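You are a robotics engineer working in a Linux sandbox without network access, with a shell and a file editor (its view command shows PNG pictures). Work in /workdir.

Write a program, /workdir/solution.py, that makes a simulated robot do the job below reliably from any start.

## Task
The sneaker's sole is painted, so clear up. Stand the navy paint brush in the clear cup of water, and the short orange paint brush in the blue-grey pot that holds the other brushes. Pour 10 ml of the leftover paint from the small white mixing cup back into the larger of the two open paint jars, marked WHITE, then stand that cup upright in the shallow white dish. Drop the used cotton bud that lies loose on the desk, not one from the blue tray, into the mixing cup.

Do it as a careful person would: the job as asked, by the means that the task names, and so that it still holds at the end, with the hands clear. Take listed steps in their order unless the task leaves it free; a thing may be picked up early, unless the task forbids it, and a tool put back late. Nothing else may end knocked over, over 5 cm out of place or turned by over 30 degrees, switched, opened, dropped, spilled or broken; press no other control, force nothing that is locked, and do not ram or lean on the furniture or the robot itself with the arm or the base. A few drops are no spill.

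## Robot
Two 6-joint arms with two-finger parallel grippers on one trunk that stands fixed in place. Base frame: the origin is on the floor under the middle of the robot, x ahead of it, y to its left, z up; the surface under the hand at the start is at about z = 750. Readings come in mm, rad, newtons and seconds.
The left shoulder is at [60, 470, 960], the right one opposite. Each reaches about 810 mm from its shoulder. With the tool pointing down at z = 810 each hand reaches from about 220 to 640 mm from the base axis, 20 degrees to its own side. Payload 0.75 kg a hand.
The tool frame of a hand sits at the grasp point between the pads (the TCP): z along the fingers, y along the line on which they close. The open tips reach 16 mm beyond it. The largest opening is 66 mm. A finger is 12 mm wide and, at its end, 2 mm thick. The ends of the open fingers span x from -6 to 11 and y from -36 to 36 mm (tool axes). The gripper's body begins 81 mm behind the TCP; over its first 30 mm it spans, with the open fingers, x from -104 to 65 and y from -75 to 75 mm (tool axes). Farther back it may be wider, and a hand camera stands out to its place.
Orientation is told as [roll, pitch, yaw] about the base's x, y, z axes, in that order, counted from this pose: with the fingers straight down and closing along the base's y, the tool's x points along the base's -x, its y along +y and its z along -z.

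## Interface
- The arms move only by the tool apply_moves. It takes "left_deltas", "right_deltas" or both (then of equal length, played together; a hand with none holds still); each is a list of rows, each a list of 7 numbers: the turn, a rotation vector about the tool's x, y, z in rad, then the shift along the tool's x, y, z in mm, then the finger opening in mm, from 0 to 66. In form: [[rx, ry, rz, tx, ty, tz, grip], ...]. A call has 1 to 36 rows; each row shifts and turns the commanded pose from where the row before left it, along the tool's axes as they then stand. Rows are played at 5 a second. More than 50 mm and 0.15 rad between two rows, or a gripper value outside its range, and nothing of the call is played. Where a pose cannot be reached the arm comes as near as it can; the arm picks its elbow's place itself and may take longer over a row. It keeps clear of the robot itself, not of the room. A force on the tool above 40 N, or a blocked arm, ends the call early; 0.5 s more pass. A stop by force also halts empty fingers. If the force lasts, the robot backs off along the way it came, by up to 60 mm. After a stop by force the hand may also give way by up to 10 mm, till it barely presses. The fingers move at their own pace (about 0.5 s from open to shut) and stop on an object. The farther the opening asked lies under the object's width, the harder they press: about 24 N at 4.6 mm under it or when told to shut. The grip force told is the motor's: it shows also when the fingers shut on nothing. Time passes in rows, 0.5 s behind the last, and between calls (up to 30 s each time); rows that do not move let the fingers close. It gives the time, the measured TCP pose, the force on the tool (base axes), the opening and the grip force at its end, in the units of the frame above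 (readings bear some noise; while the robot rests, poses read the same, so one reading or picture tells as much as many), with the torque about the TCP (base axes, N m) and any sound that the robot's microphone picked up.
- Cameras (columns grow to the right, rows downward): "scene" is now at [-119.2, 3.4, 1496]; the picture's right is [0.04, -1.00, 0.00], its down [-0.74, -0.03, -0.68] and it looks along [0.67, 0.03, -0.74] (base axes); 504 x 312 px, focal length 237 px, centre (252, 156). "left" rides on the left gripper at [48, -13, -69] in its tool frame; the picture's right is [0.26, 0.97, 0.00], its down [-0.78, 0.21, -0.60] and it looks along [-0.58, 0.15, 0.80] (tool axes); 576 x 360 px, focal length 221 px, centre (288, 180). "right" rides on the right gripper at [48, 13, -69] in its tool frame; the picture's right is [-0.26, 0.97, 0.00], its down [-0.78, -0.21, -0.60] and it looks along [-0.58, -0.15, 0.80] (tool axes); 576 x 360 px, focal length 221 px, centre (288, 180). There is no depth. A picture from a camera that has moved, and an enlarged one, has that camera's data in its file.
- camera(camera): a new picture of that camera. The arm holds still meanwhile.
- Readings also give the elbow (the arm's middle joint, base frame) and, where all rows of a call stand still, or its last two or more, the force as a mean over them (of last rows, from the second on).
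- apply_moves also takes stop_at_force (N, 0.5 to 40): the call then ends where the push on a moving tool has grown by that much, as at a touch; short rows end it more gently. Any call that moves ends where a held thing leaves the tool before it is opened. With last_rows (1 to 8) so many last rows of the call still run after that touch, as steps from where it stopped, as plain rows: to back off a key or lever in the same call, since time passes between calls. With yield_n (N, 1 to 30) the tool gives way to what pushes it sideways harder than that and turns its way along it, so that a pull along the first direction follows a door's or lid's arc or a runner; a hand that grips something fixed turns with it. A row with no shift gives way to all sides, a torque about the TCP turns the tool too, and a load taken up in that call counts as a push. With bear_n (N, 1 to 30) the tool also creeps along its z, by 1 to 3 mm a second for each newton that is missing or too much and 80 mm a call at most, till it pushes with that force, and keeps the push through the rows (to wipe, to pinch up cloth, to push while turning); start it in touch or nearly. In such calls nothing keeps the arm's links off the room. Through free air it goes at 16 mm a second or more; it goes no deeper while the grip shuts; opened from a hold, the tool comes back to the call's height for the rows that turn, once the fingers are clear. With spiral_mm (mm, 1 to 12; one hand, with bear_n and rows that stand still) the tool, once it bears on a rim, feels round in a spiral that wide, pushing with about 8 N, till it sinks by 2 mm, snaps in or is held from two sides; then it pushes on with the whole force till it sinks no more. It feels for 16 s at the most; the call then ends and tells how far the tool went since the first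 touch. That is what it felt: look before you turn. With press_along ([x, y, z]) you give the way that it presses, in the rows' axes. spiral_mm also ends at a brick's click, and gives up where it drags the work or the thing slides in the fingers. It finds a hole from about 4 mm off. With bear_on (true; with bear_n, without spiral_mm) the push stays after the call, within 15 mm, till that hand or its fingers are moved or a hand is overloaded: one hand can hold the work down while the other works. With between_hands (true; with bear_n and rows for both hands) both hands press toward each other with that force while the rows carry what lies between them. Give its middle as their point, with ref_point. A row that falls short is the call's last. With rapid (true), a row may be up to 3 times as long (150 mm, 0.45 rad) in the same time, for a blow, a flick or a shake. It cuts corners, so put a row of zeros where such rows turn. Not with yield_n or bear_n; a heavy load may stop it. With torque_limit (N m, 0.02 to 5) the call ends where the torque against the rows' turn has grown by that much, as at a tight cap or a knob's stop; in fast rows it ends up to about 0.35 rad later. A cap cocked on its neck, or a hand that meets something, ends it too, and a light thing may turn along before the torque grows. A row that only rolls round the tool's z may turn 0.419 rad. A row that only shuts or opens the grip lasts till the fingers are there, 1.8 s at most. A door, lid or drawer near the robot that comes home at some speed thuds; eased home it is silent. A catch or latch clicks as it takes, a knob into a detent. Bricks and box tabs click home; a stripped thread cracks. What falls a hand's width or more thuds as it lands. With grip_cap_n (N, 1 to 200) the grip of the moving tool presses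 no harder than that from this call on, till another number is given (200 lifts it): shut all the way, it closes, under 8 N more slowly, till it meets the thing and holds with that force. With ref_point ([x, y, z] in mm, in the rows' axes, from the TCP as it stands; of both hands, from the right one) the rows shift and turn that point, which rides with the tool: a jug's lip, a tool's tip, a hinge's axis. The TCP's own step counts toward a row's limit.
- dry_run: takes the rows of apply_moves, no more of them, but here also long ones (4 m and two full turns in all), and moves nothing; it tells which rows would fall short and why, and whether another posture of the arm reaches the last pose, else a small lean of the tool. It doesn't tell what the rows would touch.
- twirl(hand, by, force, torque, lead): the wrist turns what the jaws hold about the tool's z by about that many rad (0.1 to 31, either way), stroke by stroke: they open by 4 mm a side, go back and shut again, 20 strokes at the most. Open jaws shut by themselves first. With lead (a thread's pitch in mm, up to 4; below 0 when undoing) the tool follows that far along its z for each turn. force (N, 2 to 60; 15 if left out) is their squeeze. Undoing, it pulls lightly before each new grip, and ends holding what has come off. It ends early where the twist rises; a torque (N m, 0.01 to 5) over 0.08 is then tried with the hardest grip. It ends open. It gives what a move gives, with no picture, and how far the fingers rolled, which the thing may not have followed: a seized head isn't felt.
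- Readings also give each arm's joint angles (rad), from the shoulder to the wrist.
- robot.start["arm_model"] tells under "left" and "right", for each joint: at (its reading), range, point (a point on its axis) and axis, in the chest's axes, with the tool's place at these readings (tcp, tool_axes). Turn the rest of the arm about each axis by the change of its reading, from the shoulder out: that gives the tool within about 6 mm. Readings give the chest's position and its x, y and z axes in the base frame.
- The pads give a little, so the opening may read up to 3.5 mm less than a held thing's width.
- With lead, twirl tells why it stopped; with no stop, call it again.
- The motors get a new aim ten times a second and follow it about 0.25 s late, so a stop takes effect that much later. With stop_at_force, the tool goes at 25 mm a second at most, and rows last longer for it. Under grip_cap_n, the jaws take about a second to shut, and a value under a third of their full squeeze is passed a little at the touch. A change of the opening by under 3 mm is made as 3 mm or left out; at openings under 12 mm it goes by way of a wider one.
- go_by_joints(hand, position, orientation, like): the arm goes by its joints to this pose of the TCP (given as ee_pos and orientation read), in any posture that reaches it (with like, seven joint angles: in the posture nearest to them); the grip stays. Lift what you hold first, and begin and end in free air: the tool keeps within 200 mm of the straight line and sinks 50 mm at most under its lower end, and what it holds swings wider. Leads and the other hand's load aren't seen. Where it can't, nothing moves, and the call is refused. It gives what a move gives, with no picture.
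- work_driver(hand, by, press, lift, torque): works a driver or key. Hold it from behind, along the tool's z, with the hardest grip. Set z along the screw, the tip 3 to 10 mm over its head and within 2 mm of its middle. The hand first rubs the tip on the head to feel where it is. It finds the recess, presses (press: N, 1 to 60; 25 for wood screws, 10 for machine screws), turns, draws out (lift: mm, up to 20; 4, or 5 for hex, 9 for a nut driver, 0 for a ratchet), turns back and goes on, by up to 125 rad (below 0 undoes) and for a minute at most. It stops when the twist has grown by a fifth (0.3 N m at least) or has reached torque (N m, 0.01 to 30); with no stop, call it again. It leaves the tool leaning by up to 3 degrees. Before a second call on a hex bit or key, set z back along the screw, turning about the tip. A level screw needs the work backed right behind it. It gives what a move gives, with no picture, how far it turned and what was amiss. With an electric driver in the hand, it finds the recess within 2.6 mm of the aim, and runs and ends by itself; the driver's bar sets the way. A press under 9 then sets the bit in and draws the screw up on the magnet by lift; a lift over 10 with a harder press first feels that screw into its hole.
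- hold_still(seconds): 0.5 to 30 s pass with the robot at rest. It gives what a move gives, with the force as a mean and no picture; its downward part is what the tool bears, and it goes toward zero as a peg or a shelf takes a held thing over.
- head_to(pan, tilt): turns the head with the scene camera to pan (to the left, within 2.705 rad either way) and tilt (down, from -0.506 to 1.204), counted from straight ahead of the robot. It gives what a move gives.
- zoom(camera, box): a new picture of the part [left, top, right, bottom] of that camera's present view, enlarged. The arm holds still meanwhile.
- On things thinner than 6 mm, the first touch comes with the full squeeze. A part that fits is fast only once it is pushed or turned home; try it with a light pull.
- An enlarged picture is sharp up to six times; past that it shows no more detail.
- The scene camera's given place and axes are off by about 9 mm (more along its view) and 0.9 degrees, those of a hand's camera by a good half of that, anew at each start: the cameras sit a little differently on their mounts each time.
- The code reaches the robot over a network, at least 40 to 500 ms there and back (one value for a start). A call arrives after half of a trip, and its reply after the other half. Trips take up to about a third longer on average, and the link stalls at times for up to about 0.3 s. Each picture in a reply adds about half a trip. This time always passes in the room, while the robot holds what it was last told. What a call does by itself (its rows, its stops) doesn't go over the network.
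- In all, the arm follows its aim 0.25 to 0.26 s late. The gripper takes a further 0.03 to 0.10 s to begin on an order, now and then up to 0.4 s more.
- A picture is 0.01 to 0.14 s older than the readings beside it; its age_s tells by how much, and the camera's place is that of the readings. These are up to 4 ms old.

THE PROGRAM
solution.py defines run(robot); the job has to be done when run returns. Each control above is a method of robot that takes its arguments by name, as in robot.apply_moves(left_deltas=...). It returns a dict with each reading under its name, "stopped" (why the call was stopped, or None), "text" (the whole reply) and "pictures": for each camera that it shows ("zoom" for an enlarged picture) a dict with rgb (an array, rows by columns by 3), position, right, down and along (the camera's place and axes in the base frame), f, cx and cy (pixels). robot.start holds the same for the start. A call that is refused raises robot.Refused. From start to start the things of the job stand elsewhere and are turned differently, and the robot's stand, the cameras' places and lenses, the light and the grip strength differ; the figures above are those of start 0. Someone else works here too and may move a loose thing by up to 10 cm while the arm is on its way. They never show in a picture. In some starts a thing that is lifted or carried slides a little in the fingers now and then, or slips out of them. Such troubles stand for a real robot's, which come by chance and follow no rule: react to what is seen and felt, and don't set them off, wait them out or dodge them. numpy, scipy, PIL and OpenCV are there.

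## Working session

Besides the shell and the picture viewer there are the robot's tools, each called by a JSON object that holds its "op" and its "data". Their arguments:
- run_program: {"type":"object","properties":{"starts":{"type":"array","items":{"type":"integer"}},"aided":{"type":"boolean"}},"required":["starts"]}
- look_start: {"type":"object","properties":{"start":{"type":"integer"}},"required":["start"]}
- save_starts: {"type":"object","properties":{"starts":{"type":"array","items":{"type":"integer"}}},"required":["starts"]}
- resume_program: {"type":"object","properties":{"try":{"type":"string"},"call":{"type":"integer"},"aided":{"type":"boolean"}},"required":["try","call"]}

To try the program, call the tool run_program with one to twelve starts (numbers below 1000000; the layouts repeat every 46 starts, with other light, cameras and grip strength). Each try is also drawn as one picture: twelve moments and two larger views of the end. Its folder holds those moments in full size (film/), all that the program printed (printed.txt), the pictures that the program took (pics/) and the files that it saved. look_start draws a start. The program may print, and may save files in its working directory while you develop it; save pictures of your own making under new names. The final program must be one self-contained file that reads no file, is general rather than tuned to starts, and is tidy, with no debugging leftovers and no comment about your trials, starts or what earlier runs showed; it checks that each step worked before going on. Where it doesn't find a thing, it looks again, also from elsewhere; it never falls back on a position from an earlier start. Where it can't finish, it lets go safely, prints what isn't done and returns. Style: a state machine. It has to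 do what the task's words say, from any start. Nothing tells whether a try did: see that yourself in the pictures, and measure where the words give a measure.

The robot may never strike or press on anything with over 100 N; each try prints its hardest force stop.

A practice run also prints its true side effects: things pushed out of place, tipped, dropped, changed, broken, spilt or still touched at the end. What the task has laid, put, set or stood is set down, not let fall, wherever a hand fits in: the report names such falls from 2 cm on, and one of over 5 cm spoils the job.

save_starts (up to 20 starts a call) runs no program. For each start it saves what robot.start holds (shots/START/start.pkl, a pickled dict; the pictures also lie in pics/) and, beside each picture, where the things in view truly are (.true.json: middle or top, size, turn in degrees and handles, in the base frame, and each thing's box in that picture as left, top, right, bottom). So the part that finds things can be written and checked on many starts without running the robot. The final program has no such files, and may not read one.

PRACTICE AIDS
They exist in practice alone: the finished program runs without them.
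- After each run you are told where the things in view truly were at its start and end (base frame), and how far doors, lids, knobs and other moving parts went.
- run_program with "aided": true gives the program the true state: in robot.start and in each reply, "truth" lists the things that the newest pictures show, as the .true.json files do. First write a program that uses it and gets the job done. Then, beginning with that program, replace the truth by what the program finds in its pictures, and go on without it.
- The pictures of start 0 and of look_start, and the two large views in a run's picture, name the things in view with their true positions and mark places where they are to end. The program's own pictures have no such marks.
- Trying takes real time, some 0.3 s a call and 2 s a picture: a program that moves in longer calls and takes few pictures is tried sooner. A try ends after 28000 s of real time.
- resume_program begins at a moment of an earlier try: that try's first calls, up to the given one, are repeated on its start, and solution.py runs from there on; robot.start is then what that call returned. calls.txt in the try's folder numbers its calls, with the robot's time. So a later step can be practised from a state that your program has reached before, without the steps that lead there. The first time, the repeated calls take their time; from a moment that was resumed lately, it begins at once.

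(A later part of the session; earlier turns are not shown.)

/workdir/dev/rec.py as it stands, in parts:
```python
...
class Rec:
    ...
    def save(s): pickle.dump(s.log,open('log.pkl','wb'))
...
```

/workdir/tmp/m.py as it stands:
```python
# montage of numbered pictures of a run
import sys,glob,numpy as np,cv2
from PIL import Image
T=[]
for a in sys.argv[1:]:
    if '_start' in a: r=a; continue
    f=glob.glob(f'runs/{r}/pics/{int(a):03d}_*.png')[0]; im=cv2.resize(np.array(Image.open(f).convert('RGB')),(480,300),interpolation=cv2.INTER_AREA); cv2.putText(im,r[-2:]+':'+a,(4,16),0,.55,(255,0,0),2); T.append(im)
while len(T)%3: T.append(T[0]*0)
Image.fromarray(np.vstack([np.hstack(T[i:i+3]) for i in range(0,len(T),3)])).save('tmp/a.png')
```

View /workdir/tmp/a1.png

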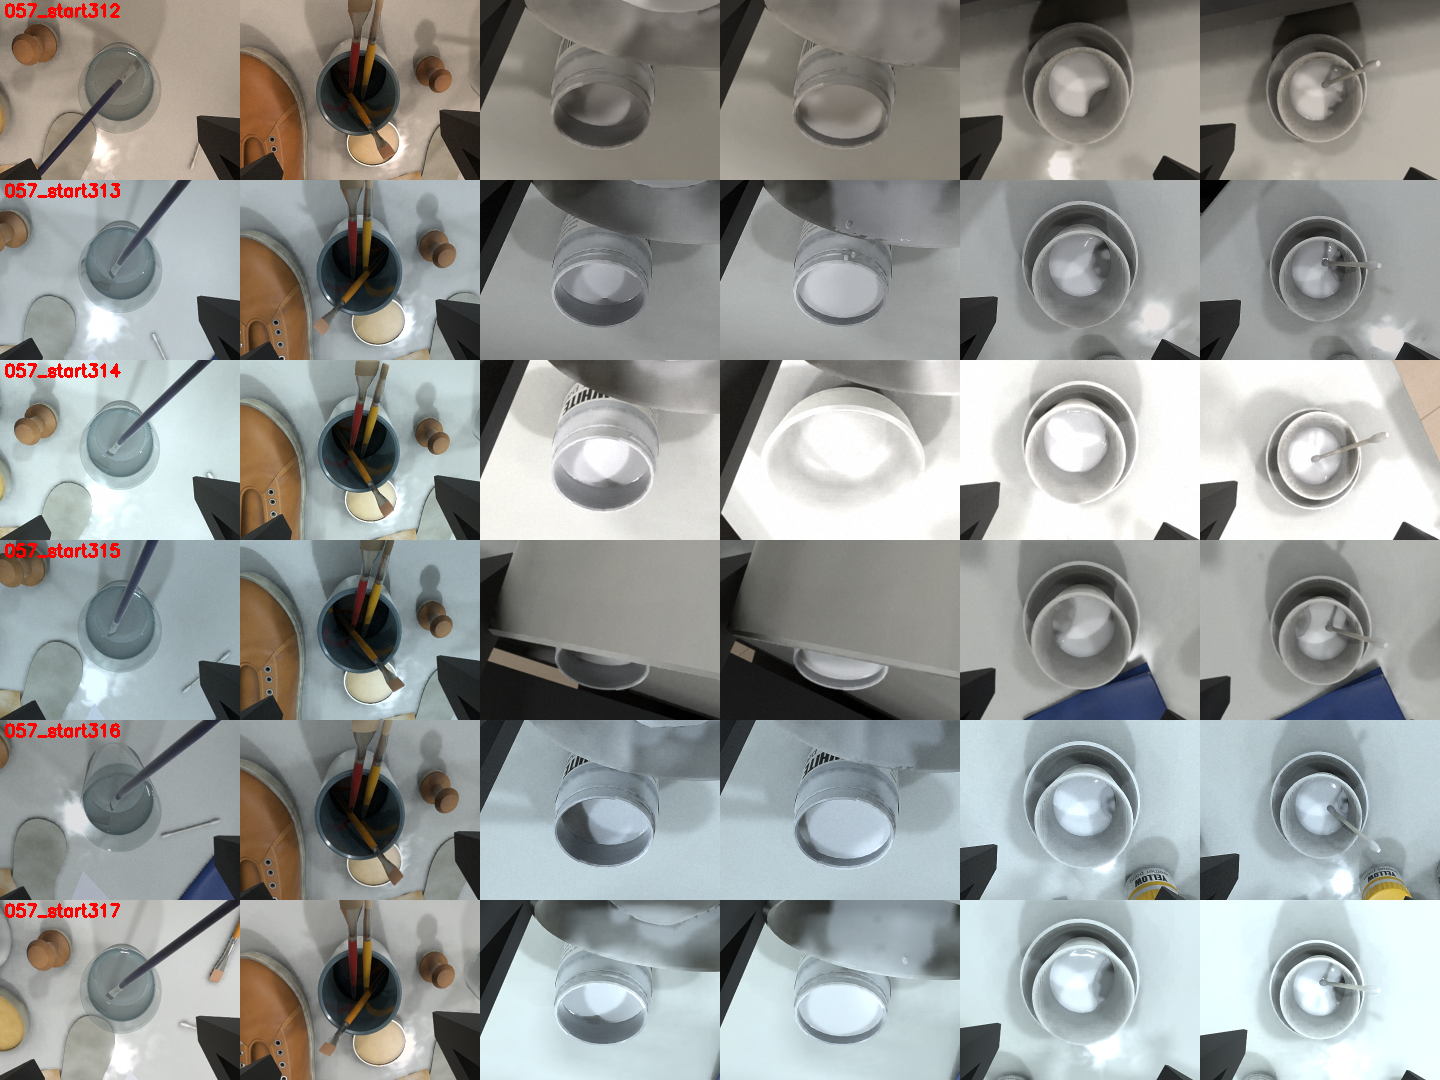

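View /workdir/tmp/a2.png

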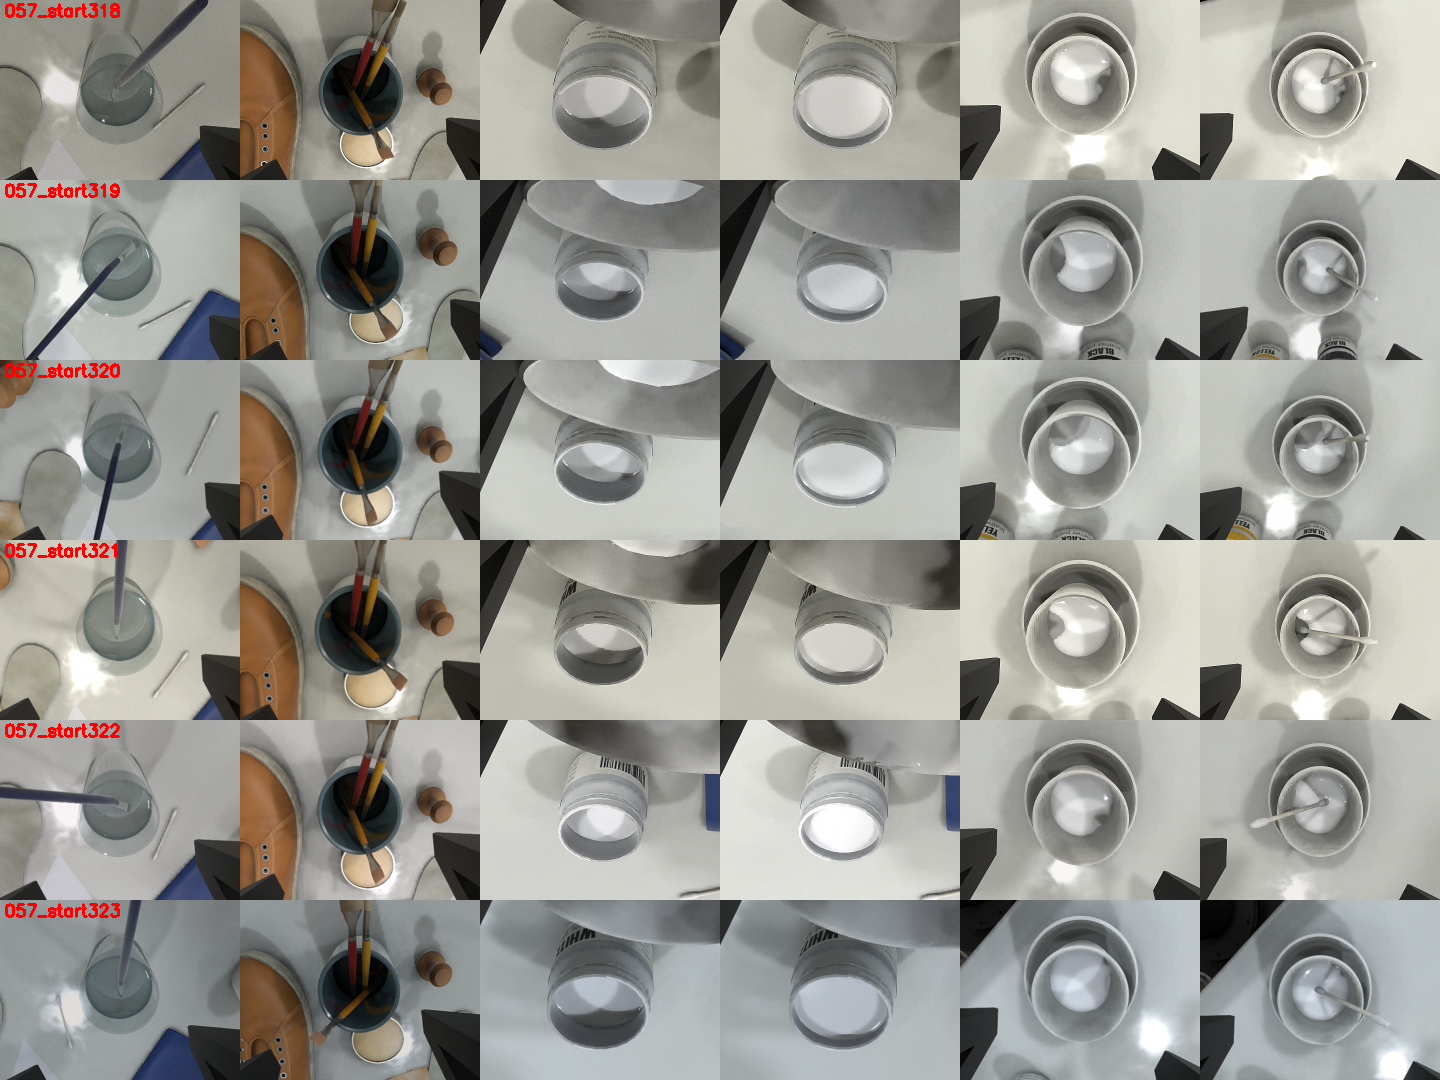

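```bash
cd /workdir && ls runs/057_start313/pics | sed -n 95,135p | tr '\n' ' '; ./py tmp/m.py 057_start313 148 151 152 153 161 162 177 178 181 182 185 186; sed -n 125,175p runs/057_start313/calls.txt | cut -c1-200
```

```text
103_zoom.json 103_zoom.png 109_right.json 109_right.png 110_zoom.json 110_zoom.png 114_right.json 114_right.png 115_zoom.json 115_zoom.png 119_right.json 119_right.png 120_zoom.json 120_zoom.png 123_right.json 123_right.png 124_zoom.json 124_zoom.png 128_right.json 128_right.png 129_zoom.json 129_zoom.png 133_right.json 133_right.png 148_right.json 148_right.png 151_right.json 151_right.png 152_zoom.json 152_zoom.png 158_zoom.json 158_zoom.png 161_right.json 161_right.png 165_zoom.json 165_zoom.png 166_zoom.json 166_zoom.png 167_zoom.json 167_zoom.png 168_zoom.json 125 183.6 s apply_moves
126 184.8 s hold_still
127 184.8 s camera
128 185.1 s zoom
129 189.3 s apply_moves
130 190.1 s apply_moves
131 190.9 s apply_moves
132 191.7 s apply_moves
133 191.8 s zoom
134 195.3 s apply_moves
135 196.4 s hold_still
136 196.5 s camera
137 202.6 s apply_moves
138 203.4 s go_by_joints
139 203.5 s zoom
140 203.7 s zoom
141 203.9 s zoom
142 204.0 s zoom
143 204.2 s zoom
144 204.3 s zoom
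145 212.2 s apply_moves
146 213.0 s apply_moves
147 213.9 s apply_moves
148 214.7 s apply_moves
149 215.8 s hold_still
150 215.9 s camera
151 216.2 s zoom
152 218.0 s apply_moves
153 219.1 s hold_still
154 219.2 s camera
155 219.6 s zoom
156 221.6 s apply_moves
157 222.7 s hold_still
158 222.8 s camera
159 223.1 s zoom
160 227.2 s apply_moves
161 227.2 s zoom
162 229.6 s apply_moves
163 231.2 s hold_still
164 233.6 s apply_moves
165 239.7 s apply_moves
166 240.8 s hold_still
167 240.9 s camera
168 241.0 s zoom
169 245.3 s apply_moves
170 246.2 s go_by_joints
171 246.3 s zoom
172 246.4 s zoom
173 246.6 s zoom
174 246.8 s zoom
175 246.9 s zoomTraceback (most recent call last):
  File "/workdir/tmp/m.py", line 7, in <module>
    f=glob.glob(f'runs/{r}/pics/{int(a):03d}_*.png')[0]; im=cv2.resize(np.array(Image.open(f).convert('RGB')),(480,300),interpolation=cv2.INTER_AREA); cv2.putText(im,r[-2:]+':'+a,(4,16),0,.55,(255,0,0),2); T.append(im)
      ~~~~~~~~~~~~~~~~~~~~~~~~~~~~~~~~~~~~~~~~~~~~~~^^^
IndexError: list index out of range
```

View /workdir/tmp/a.png

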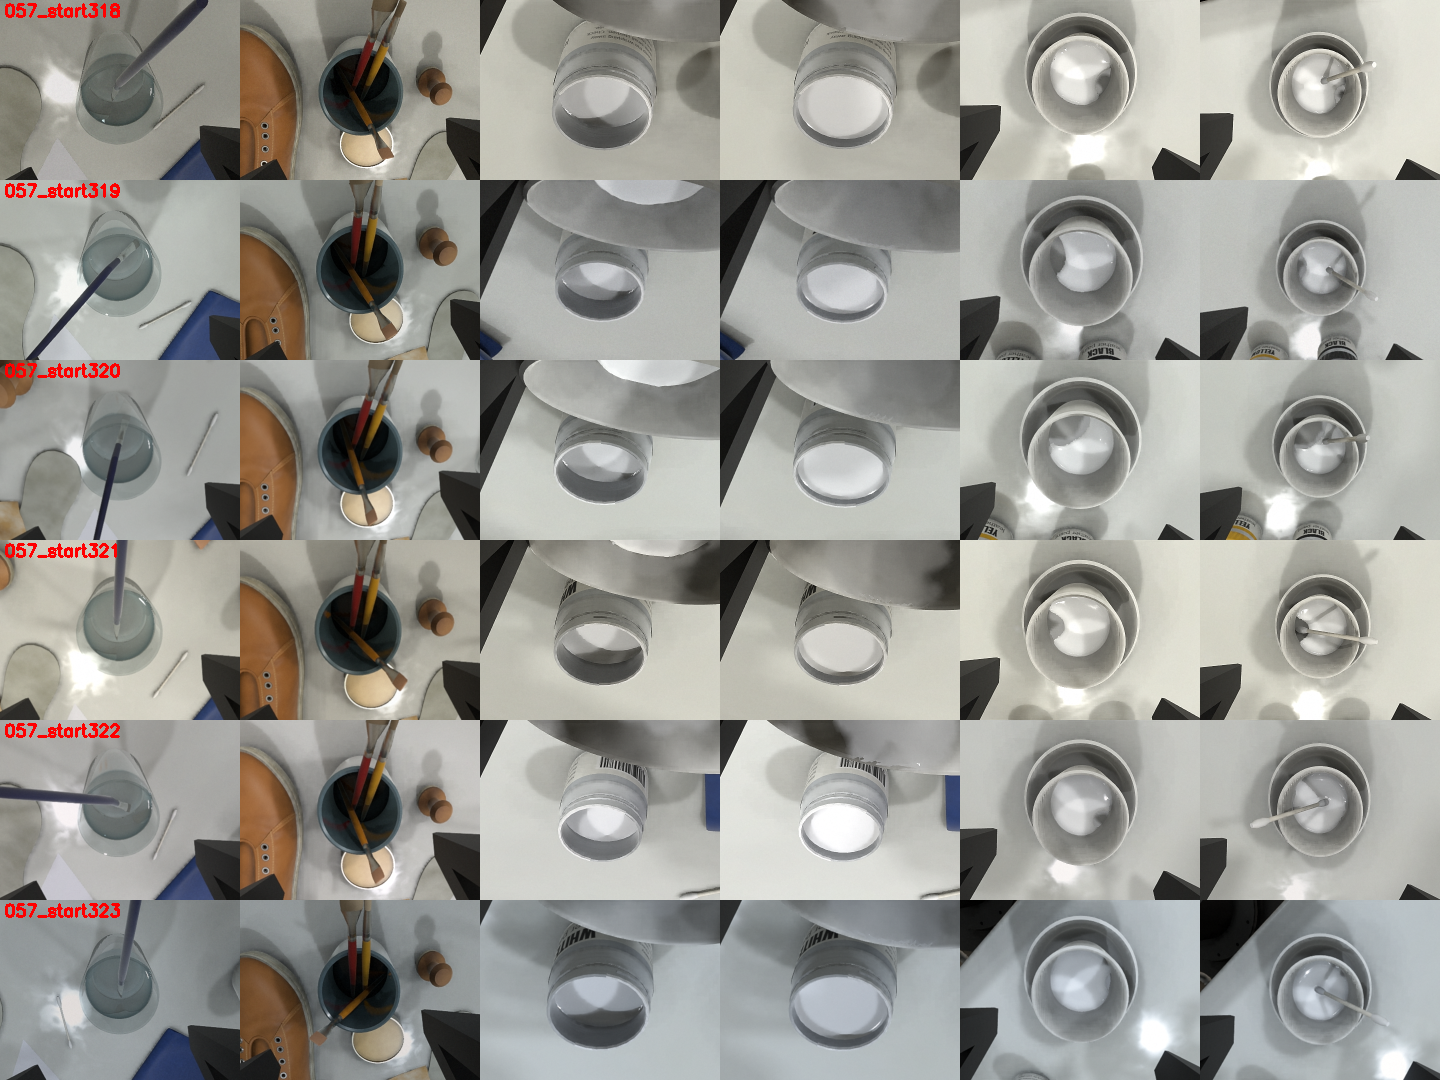

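```bash
cd /workdir && ls runs/057_start313/pics | grep png | awk -F_ '$1>=148 && $1<=200' | tr '\n' ' '; ./py tmp/m.py 057_start313 133 148 151 152 158 161 177 178 181 182 185 186
```

```text
148_right.png 151_right.png 152_zoom.png 158_zoom.png 161_right.png 165_zoom.png 166_zoom.png 167_zoom.png 168_zoom.png 169_zoom.png 170_zoom.png 177_right.png 178_zoom.png 181_right.png 182_zoom.png 185_right.png 186_zoom.png 189_zoom.png 196_right.png 197_zoom.png 200_zoom.png 
```

View /workdir/tmp/a.png

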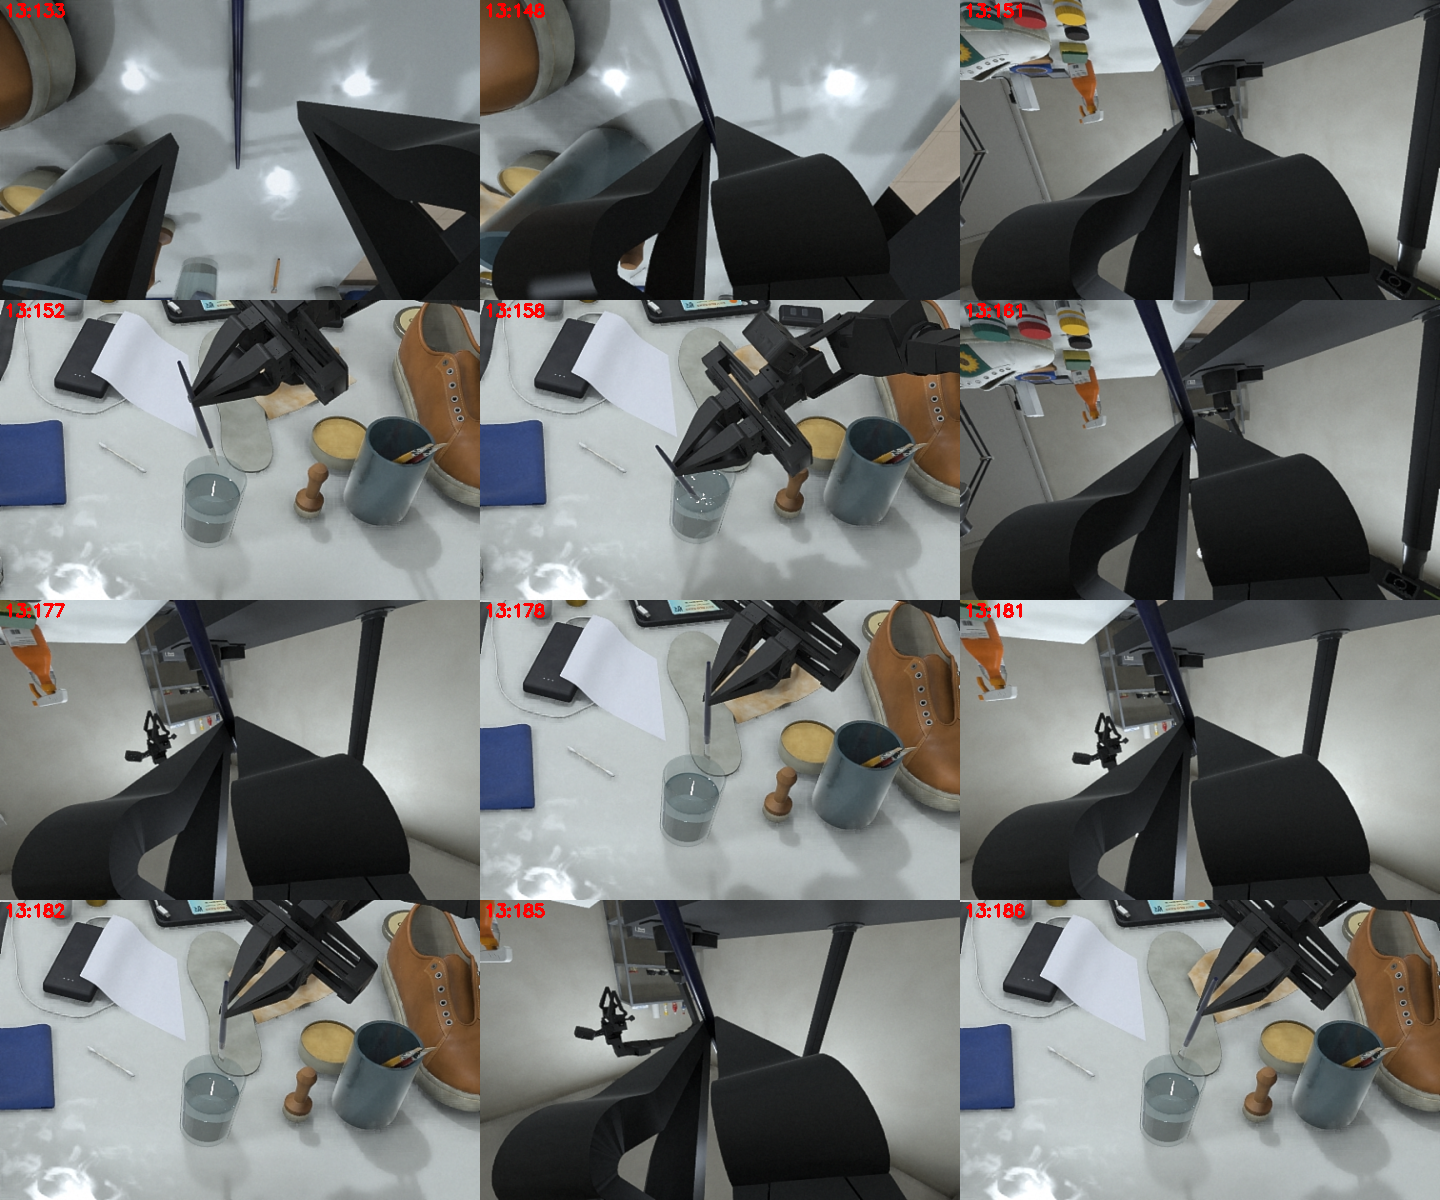

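```bash
cd /workdir && ./py - <<'E'
from PIL import Image
import numpy as np,cv2
r='runs/057_start313/pics/'
A=[np.array(Image.open(r+f).convert('RGB')) for f in ('152_zoom.png','158_zoom.png','178_zoom.png')]
print([a.shape for a in A])
h,w=A[0].shape[:2]
T=[cv2.resize(a[int(h*.1):int(h*.9),int(w*.28):int(w*.68)],None,fx=2.2,fy=2.2,interpolation=cv2.INTER_CUBIC) for a in A]
Image.fromarray(np.hstack(T)).save('tmp/a.png')
E
cat src/f_plan.py src/g_gauge.py
```

```text
[(312, 504, 3), (312, 504, 3), (312, 504, 3)]
# ---------------------------------------------------------------------------- planning

@dataclass(frozen=True)
class Chore:
    """A thing and the vessel that it goes into."""
    words: str
    thing: object
    vessel: Round
    ends: tuple = (1,)     # the end of a stick that may go down: 1 its head, -1 its tail
    grips: tuple = ()      # from that end to where the fingers take it, the best first
    hover: float = 0.0     # from that end to the vessel's floor as they let go
    lean: float = 0.0


CHORES = [
    Chore("stand the navy brush in the cup of water", NAVY, GLASS, (1,), (135,), 4, 24 * DEG),
    Chore("stand the orange brush in the brush pot", ORANGE, POT, (-1,), (113,), 7, 16 * DEG),
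    Chore("pour 10 ml of paint back and stand the mixing cup in the dish", CUP, DISH),
    Chore("drop the cotton bud into the mixing cup", BUD, CUP_IN_DISH, (1, -1), (47, 58, 65), 20, 20 * DEG),
]
AJAR = 24.0        # the opening round a stick
APPROACH = 45.0    # the height above a grasp from which the thing gets a last look
READY = 35 * DEG   # a tilt of the cup at which no paint runs out
LIP = np.array([CUP.radius, 0, CUP.height])


@dataclass
class Grasp:
    hand: str
    tool: np.ndarray    # where the fingers close, in the frame of the lying thing
    hold: np.ndarray    # the thing's pose in the tool frame from then on
    end: int
    opening: float


def stick_grasps(chore, grips):
    """Costs, tool poses, holds, lower ends and openings of the grasps with the fingertips on the desk.

    The fingers point to the stick's lower end or, turned `about`, away from it.  As they close they
    turn it by `skew`, though they may ride up on it if the hand is tilted, or tipped sideways by `bank`.
    """
    skews = np.arange(-70, 71, 10) if chore.thing is BUD else np.array([-15, 0, 15])
    end, grip, about, tilt, skew, bank = combinations(
        chore.ends, grips, (0, 180), np.r_[-30:41:10, 45, 50], skews, (-10, 0, 10))
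    costs = np.abs(np.abs(tilt) - 15) / 40 + (skew / 35) ** 2 + (bank / 5) ** 2 + about / 360 \
        + ((np.abs(tilt) > 10) + 2 * (bank != 0)) * np.maximum(np.abs(skew) - 15, 0) / 1.5 + 3 * (tilt > 45) \
        + (np.abs(grip - grips[0]) / 6).clip(0, 2)
    yaw, tilt, skew, bank = (180 * (end < 0) + about) * DEG, tilt * DEG, skew * DEG, bank * DEG
    spot = np.outer(end * (chore.thing.length / 2 - grip), AHEAD)
    toe = np.outer(1.4 + 6.9 * np.sign(tilt), AHEAD) + TIP[2] * UP
    tools = frame(rot_z(yaw + skew) @ rot(np.outer(bank, AHEAD)) @ tool_axes(0, tilt), spot, toe)
    return costs, tools, np.linalg.inv(frame(tool_axes(yaw, tilt), spot, toe)), end, AJAR + 10 * np.abs(np.tan(skew))


def cup_grasps():
    """The same for the cup, taken on both sides of its rim; in a hold its x is where the fingers point."""
    tilt, yaw, end, opening = combinations(np.array([28, 36, 44, 52]) * DEG, COMPASS, [1], [OPEN])
    return (((tilt / DEG - 32) / 20) ** 2, frame(tool_axes(yaw, tilt), CUP.height * UP),
            np.linalg.inv(frame(tool_axes(0, tilt), CUP.height * UP)), end, opening)


def leaning(thing, end, foot, azimuth, lean, roll=0.0):
    """The pose(s) of a stick that stands on one end at `foot`, its top toward `azimuth`."""
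    return frame(rot_z(azimuth) @ rot_y(lean) @ rot_z(roll) @ rot_y(end * np.pi / 2), foot,
                 thing.axis(end * thing.length / 2))


def ways_in(chore, others):
    """The ways for a stick into its vessel, past the balls `others`, in the vessel's frame.

    Gives costs, leans and their azimuths, and where the lower end starts, well inside the rim, and where it stops.
    """
    (floor, narrow), (rim, wide) = chore.vessel.bore[0], chore.vessel.bore[-1]
    azimuth, lean, aside = combinations(COMPASS, chore.lean + np.array([-12, -6, 0, 6]) * DEG,
                                        (0, -20, 20) if len(others) else (0,))
    slope, aside = np.tan(lean)[:, None], aside[:, None] * heading(azimuth + np.pi / 2)
    rising = heading(azimuth) * slope + UP
    entry = (rim + 25) * UP + 0.8 * aside
    foot = floor * UP + aside - heading(azimuth) * (slope * (rim - floor) - wide + narrow) / 2
    shaft = np.linspace(0, 1.5 * (rim - floor), 16)[:, None, None] * rising
    inside, swept = foot + shaft[:11], np.vstack([point + shaft for point in np.linspace(entry, foot, 9)])
    free = (chore.vessel.inner_radius(inside[..., 2]) - np.linalg.norm(inside[..., :2], axis=2)).min(0)
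    for *middle, radius in others:
        free = np.minimum(free, np.linalg.norm(swept - middle, axis=2).min(0) - radius)
    costs = np.where(free > 5, np.abs(lean - chore.lean) / (15 * DEG) + 3 * np.clip(1 - free / 14, 0, 1), np.inf)
    return costs, lean, azimuth, entry, foot + chore.hover * rising


def tipped(vessel, spot, yaw, tilt, back=0.0):
    """The pose(s) of the cup with its lip just over a vessel, or `back` from it, tilted toward `yaw`."""
    above = np.clip(25 * np.tan(np.clip(85 * DEG - tilt, 0, 1.4)) + 8, 12, 56)
    lip = spot + np.multiply.outer(vessel.height + above, UP) - (3 + back) * heading(yaw)
    return frame(rot_z(yaw) @ rot_y(tilt), lip, LIP)


def upright(cup):
    """The pose(s) of a tilted cup when set upright about its rim."""
    rim = cup[..., :3, 3] + CUP.height * cup[..., :3, 2]
    return frame(rot_z(bearing(cup[..., :3, 1]) - np.pi / 2), rim, CUP.height * UP)


class Planner:
    """Chooses grasps and the poses in which to deliver a thing; each choice comes with its cost."""

    def __init__(self, rig):
        self.rig = rig
        self.reserved = NO_LOAD   # balls where an arm will have to be for the bud

    def reserve(self, chore):
        """Notes the room that an arm needs to pick this chore's thing up."""
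        rig, grasp = self.rig, self.best_grasp(chore)[1]
        if grasp:
            tool = lying_at(rig.survey.state(chore.thing)) @ grasp.tool
            postures = [rig.joints(grasp.hand, shifted(tool, up * UP)) for up in (0, APPROACH)]
            self.reserved = np.vstack([rig.balls(grasp.hand, q, OPEN)[1] for q in postures])

    def best_grasp(self, chore, whole=False, pouring=False):
        return min((self.grasp(hand, chore, whole, pouring) for hand in SIDE), key=lambda plan: plan[0])

    def grasp(self, hand, chore, whole, pouring):
        """The easiest grasp; for the `whole` chore if so told, else just to pick the thing up."""
        rig, thing, onward = self.rig, chore.thing, {}
        if isinstance(thing, Stick):
            grips = chore.grips if whole or thing is BUD else thing.length * np.array([0.5, 0.3, 0.7])
            costs, tools, holds, ends, openings = stick_grasps(chore, grips)
        else:
            costs, tools, holds, ends, openings = cup_grasps()
        lying, obstacles = lying_at(rig.survey.state(thing)), rig.obstacles([thing])
        poses, room = lying @ tools, min(4.0, distance_to(body(thing, lying), obstacles) - 1)

        def surcharge(index, path):
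            cost = max(rig.crowding(hand, path[:1], obstacles, openings[index]),
                       rig.crowding(hand, path[1:], obstacles, OPEN))
            if isinstance(thing, Stick):   # it is not to push anything aside as the fingers turn it
                swept = [body(thing, pose) for pose in between(lying, poses[index] @ holds[index], (0.5, 1))]
                cost += max(0.0, room - distance_to(np.vstack(swept), obstacles))
            key = tuple(ends[index] * holds[index, :3, 0].round(2) + 0.0)
            if whole and cost < np.inf and key not in onward:
                if isinstance(thing, Stick):
                    onward[key] = self.insertion(hand, chore, holds[index], ends[index])[0]
                else:
                    onward[key] = self.setting(hand, holds[index])[0] + (pouring and self.pour(hand, holds[index])[0])
            return cost + onward.get(key, 0)

        cost, index = rig.easiest(hand, costs, np.stack([poses, shifted(poses, APPROACH * UP)], 1), surcharge)
        return cost, None if index is None else Grasp(hand, tools[index], holds[index], ends[index], openings[index])

    def insertion(self, hand, chore, hold, end):
        """Tool poses with a stick's lower end just over the vessel, and just over its floor."""
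        rig, vessel, spot = self.rig, chore.vessel, self.rig.survey.spot(chore.vessel)
        costs, lean, azimuth, *stops = ways_in(chore, rig.standing.get(vessel, NO_LOAD))
        if chore.thing is NAVY:   # its long handle is not to hang over later work
            handle = np.stack([spot + out * heading(azimuth) + up * UP for out, up in ((45, 110), (85, 170))])
            for thing in {POT, CUP, JAR, BUD} & set(rig.survey.marks):
                apart = np.linalg.norm((rig.survey.spot(thing) - handle[1])[:, :2], axis=1)
                costs += 6 * np.clip(1 - apart / 200, 0, 1) ** 2
            apart = np.linalg.norm(handle[:, :, None] - self.reserved[:, :3], axis=3) - self.reserved[:, 3]
            costs += 10 * np.clip(1 - apart.min((0, 2), initial=50) / 50, 0, 1.2) ** 2
        way, roll = combinations(np.flatnonzero(costs < np.inf), COMPASS)
        poses = np.stack([leaning(chore.thing, end, spot + stop[way], azimuth[way], lean[way], roll)
                          for stop in stops], 1) @ np.linalg.inv(hold)
        obstacles, opening = rig.obstacles([chore.thing]), spot + vessel.outline()[0]
        along = end * (chore.thing.length / 2 - np.linspace(0, 0.8 * chore.grips[0], 8))
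        lower_part = place(hold, chore.thing.axis(along))

        def surcharge(index, path):
            watched = np.vstack([opening[::4], place(poses[index, 0], lower_part)])
            return rig.crowding(hand, path[::-1], obstacles, AJAR + 8) + 6 * rig.hiding(hand, path[0], watched)

        cost, index = rig.easiest(hand, costs[way] + 1.5 * (1 + poses[:, 0, 2, 2]), poses, surcharge)
        return cost, None if index is None else poses[index]

    def facing(self, hand, hold, vessel, working):
        """How the cup gets to a vessel most easily: the direction, and the pose from which it has a last look.

        `working` holds the cup's poses at the vessel, each for all directions.
        """
        rig, spot = self.rig, self.rig.survey.spot(vessel)
        around, others = rig.obstacles([CUP, DISH] if vessel is DISH else [CUP]), rig.obstacles([CUP, vessel])
        way, higher = combinations(range(len(COMPASS)), (0.0, 30.0, 60.0))
        back = 42 + vessel.radius + 1.2 * higher[:, None]
        ready = tipped(vessel, spot + np.outer(higher, UP), COMPASS[way], READY, back)
        cups = np.stack([upright(ready), ready, *(poses[way] for poses in working)], 1)

        def surcharge(_, path):
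            return max(rig.crowding(hand, path, around, 52), rig.crowding(hand, path, others, 52, body(CUP, hold)))

        tools = cups @ np.linalg.inv(hold)
        far = np.linalg.norm(rig.joints(hand, tools[:, 0]) - rig.arms[hand].q, axis=1) * (hand in rig.held)
        cost, index = rig.easiest(hand, higher / 40 + far / 4, tools, surcharge)
        return cost, None if index is None else (COMPASS[way[index]], ready[index])

    def pour(self, hand, hold):
        spot = self.rig.survey.spot(JAR)
        return self.facing(hand, hold, JAR, [tipped(JAR, spot, COMPASS, tilt) for tilt in (READY, 60 * DEG, 82 * DEG)])

    def setting(self, hand, hold):
        spot = self.rig.survey.spot(DISH)
        return self.facing(hand, hold, DISH, [frame(rot_z(COMPASS), spot + up * UP) for up in (50, DISH.bore[0][0])])

    def laying(self, grasp, chore, hold):
        """Where on the desk to lay a thing down, handy for the arm that is nearer to its vessel."""
        rig, thing, hand = self.rig, chore.thing, grasp.hand
        goal = rig.survey.spot(chore.vessel)
        base = min(map(shoulder, SIDE), key=lambda point: np.linalg.norm(point - goal))
        states = np.column_stack(combinations(np.arange(290, 450, 30), np.arange(-350, 351, 35), COMPASS))
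        lying = lying_at(states)
        outward = (lying[:, :3, 3] - base) * [1, 1, 0]
        costs = 3 * (1 - grasp.end * (unit(outward) * lying[:, :3, 0]).sum(1)) * isinstance(thing, Stick) \
            + np.abs(np.linalg.norm(outward, axis=1) - 470) / 50
        obstacles, low = rig.obstacles([thing]), lying @ np.linalg.inv(hold)

        def surcharge(index, path):
            room = distance_to(body(thing, lying[index]), obstacles)
            return np.inf if room < 15 else (50 - room) / 8 + rig.crowding(hand, path, obstacles, grasp.opening)

        cost, index = rig.easiest(hand, costs, np.stack([shifted(low, APPROACH * UP), low], 1), surcharge)
        return cost, None if index is None else states[index]


# ---------------------------------------------------------------------------- close measurements

def contour(thing, eye):
    """Points on the edges that a stick or the cup shows to an eye, and the edges' directions; all in its own frame."""
    if isinstance(thing, Stick):
        along = np.linspace(thing.tail + 1, thing.neck - 1, 50)
        across = unit(np.cross(AHEAD, eye - thing.axis(0)))
        side, ends = across * thing.widths(along)[:, None] / 2, thing.axis([thing.tail, thing.neck]).repeat(6, 0)
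        return (np.vstack([thing.axis(along) + side, thing.axis(along) - side, ends]),
                np.repeat([AHEAD, across], [2 * len(along), len(ends)], 0))
    foot, taper = 21.1, 0.13
    graze = np.arccos((foot + taper * eye[2]) / np.hypot(*eye[:2]))
    circle, near = heading(np.arange(48) * np.pi / 24), heading(bearing(eye) + np.linspace(-0.9, 0.9, 24) * graze)
    sides = np.repeat(heading(bearing(eye) + np.array([graze, -graze])), 16, 0)
    heights = np.tile(np.linspace(3, 42, 16), 2)[:, None]
    return (np.vstack([thing.bore[-1][1] * circle + thing.height * UP, thing.girth * circle + thing.height * UP,
                       foot * near, (foot + taper * heights) * sides + heights * UP]),
            np.vstack([np.cross(UP, np.vstack([circle, circle, near])), taper * sides + UP]))


def fit_hold(views, thing, hold):
    """How clearly pictures that are posed in the tool frame show a held thing, and at which pose."""
    contours = [contour(thing, place(np.linalg.inv(hold), view.pose[:3, 3])) for view in views]
    contours = [place(hold, np.stack([own, own + 0.2 * tangents])) for own, tangents in contours]
    scale, spread = np.r_[[1.5 * DEG] * 3, 1, 1, 1], np.array([2, 4, 2, 5, 2, 5])

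    def evidence(changes, fields):
        """The votes of the edges and their weights, which are less where an edge points at the camera."""
        axes, votes, weights = rot(changes[:, :3] * scale[:3]).transpose(0, 2, 1), [], []
        for view, points, field in zip(views, contours, fields):
            (pixels, ahead), (depth, _) = view.project(points[:, None] @ axes + changes[:, None, 3:])
            seen = sample(view.clear, pixels, order=0, mode="constant") * (depth > 15)
            votes.append(edge_votes(field, pixels, ahead))
            weights.append(seen * np.minimum(1, np.linalg.norm(ahead - pixels, axis=-1) * depth / view.f / 0.17))
        return np.hstack(votes), np.hstack(weights)

    def score(changes, fields):
        votes, weights = evidence(changes, fields)
        surprise = np.log1p((changes / spread) ** 2) @ [3, 1, 3, 1, 3, 1]
        return ((votes - 0.15) * weights).mean(1) - 0.012 * surprise

    edges = [edge_field(view.log, 0.06) * view.clear for view in views]
    fields = [[blurred(field, blur) for field in edges] for blur in (3, 2, 1)]
    trials = np.column_stack(combinations(0, np.arange(-24, 25, 2), 0, np.arange(-12, 13, 3), 0, np.arange(-12, 13, 3)))
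    change = best_climb(score, trials * 1.0, fields, (1.0, 0.5, 0.15), 3)[1]
    votes, weights = evidence(change[None], fields[-1])
    return (votes * weights).sum() / (weights.sum() + 3), frame(rot(change[:3] * scale[:3]), change[3:]) @ hold


def leaning_brushes(view, desk, vessel, thing, end):
    """How clearly a picture that is posed in a vessel's frame shows brushes of this kind which lean in it
    with that end down, and the balls round each; best first."""
    (floor, narrow), (rim, wide) = vessel.bore[0], vessel.bore[-1]
    top, across, share = combinations(np.arange(0, 360, 3) * DEG, np.arange(-80, 81, 8) * DEG, (1.0, 0.6))
    feet = (floor + 2) * UP - (share * (narrow - 3))[:, None] * heading(top + across)
    ways = unit(rim * UP + (wide - thing.level) * heading(top) - feet)
    along = np.linspace(thing.tail, thing.neck, 30)
    points = feet[:, None] + (thing.length / 2 - end * along)[:, None] * ways[:, None]
    pixels, depth = view.project(points)
    scale, ahead = view.f / depth, view.project(points + ways[:, None])[0] - pixels + 1e-9
    image = cv2.GaussianBlur(view.channel(thing.colour), (0, 0), thing.thick / 8 * np.median(scale))
    side = unit(ahead)[..., ::-1] * [1, -1] * ((thing.widths(along) / 2 + 2) * scale)[..., None]
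    ridge = sample(image, pixels) - np.maximum(sample(image, pixels + side), sample(image, pixels - side))
    votes = np.tanh(ridge.clip(0) / clear_contrast(thing))
    votes *= HAS_COLOUR[thing.colour](*(sample(view.log[..., k], pixels) - desk[k] for k in range(3)))
    seen = view.sees(points) & (points[..., 2] > 0.55 * rim) & through_opening(view, points, rim * UP, wide - 2)
    weights = seen * np.linalg.norm(ahead, axis=-1) / scale
    scores, found = (votes * weights).sum(1) / (weights.sum(1) + 2) - 0.15 * (1 - share), []
    for index in np.argsort(-scores)[:300]:
        if all(np.linalg.norm(pixels[index, 15] - pixels[other, 15]) > 9 * scale[index, 15] for other in found):
            found.append(index)
    return [(scores[index], rod(feet[index], feet[index] + thing.length * ways[index], 5)) for index in found[:3]]


def leaning_bud(view, vessel):
    """The same for the bud.  It is as pale as the cup, but only its stem has two edges that cross the rim."""
    (floor, narrow), (rim, wide) = vessel.bore[0], vessel.bore[-1]
    view.hide(np.vstack([narrow * heading(COMPASS) + height * UP for height in (floor, floor + 8)]), 1)   # the paint
    top, back, aside = combinations(np.arange(0, 360, 2) * DEG, (-6, 4, 14), np.arange(-14, 15, 2))
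    outward, around = heading(top), heading(top + np.pi / 2)
    feet = (floor + 3) * UP - back[:, None] * outward + aside[:, None] * around
    rests = rim * UP + (wide - 1) * outward
    ways = unit(rests - feet)
    points = feet[:, None] + np.linspace(12, 62, 26)[:, None] * ways[:, None]
    pixels, depth = view.project(points)
    scale, ahead = view.f / depth, view.project(points + ways[:, None])[0] - pixels + 1e-9
    across, field = unit(ahead)[..., ::-1] * [1, -1], blurred(edge_field(view.log, 0.03), 0.7)
    edges = [pixels + way * across * scale[..., None] for way in (-1.2, 1.2)]
    votes = np.min([edge_votes(field, edge, edge + ahead) for edge in edges], 0)
    seen = view.sees(points) & through_opening(view, points, rim * UP, wide - 2)
    weights = seen * np.linalg.norm(ahead, axis=-1) / scale
    crossing = (across[:, -1] * unit(view.project(rests + around)[0] - view.project(rests)[0])).sum(1)
    scores = (votes * weights).sum(1) / (weights.sum(1) + 3) * crossing ** 2
    best = scores.argmax()
    return [(scores[best], rod(feet[best], feet[best] + BUD.length * ways[best], 5))]


def through_opening(view, points, middle, radius):
    """Whether the camera sees these points above a round opening, or through it."""
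    sight = view.pose[:3, 3] - points
    at_rim = points + sight * (middle[2] - points[..., 2:]) / sight[..., 2:]
    return (points[..., 2] > middle[2]) | (np.linalg.norm(at_rim - middle, axis=-1) < radius)


def paint_height(views, vessel):
    """The height at which the paint meets a vessel's wall, from pictures that are posed in the vessel's frame."""
    (rim, wide), around = vessel.bore[-1], heading(np.arange(120) * 3 * DEG)
    heights, scores = np.arange(vessel.bore[0][0] - 8, rim - 3, 0.1), 0
    weights = [1.01 - unit(view.pose[:3, 3] - rim * UP)[2] ** 2 for view in views]   # from above, heights look alike
    for view, weight in zip(views, weights):
        gray = cv2.GaussianBlur(view.log.mean(2), (0, 0), 0.7)

        def slope(points, reach):
            """By how much the picture gets brighter toward the middle, for each mm."""
            inner, outer = (sample(gray, view.project(points + way * around)[0]) for way in (-reach, reach))
            return (inner - outer) / (2 * reach) * view.sees(points)

        x, y, less = combinations(np.arange(-5, 5.1, 0.2), np.arange(-5, 5.1, 0.2), (0.1, 0.35))
        middles = np.column_stack([x, y, np.full(len(x), rim)])
        openings = middles[:, None] + (wide - less)[:, None, None] * around
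        middle = middles[np.tanh(slope(openings, 0.2) / 0.1).sum(1).argmin()]
        wider, aside = (column[:, None, None, None] for column in combinations((-0.3, 0, 0.3), (-0.4, 0, 0.4)))
        points = middle + aside * unit(np.cross(UP, view.pose[:3, 3])) + np.outer(heights - rim, UP)[:, None] \
            + (vessel.inner_radius(heights)[:, None, None] + wider) * around
        sharp = np.tanh((slope(points, 0.2) - slope(points, 1.0)) / 0.1)   # a shadow's edge is soft
        scores += weight * (sharp * through_opening(view, points, middle, wide - 0.7)).mean(2).max(0)
    ledge = np.abs(np.gradient(vessel.inner_radius(heights), heights)) > 1   # shows an edge wherever the paint stands
    scores = gaussian_filter1d(scores / sum(weights), 1.5) / (1 + binary_dilation(ledge, iterations=8))
    if scores.max() < 0.1:
        raise Trouble(f"the paint's edge in the {vessel.name} does not show")
    return heights[scores.argmax()]
```

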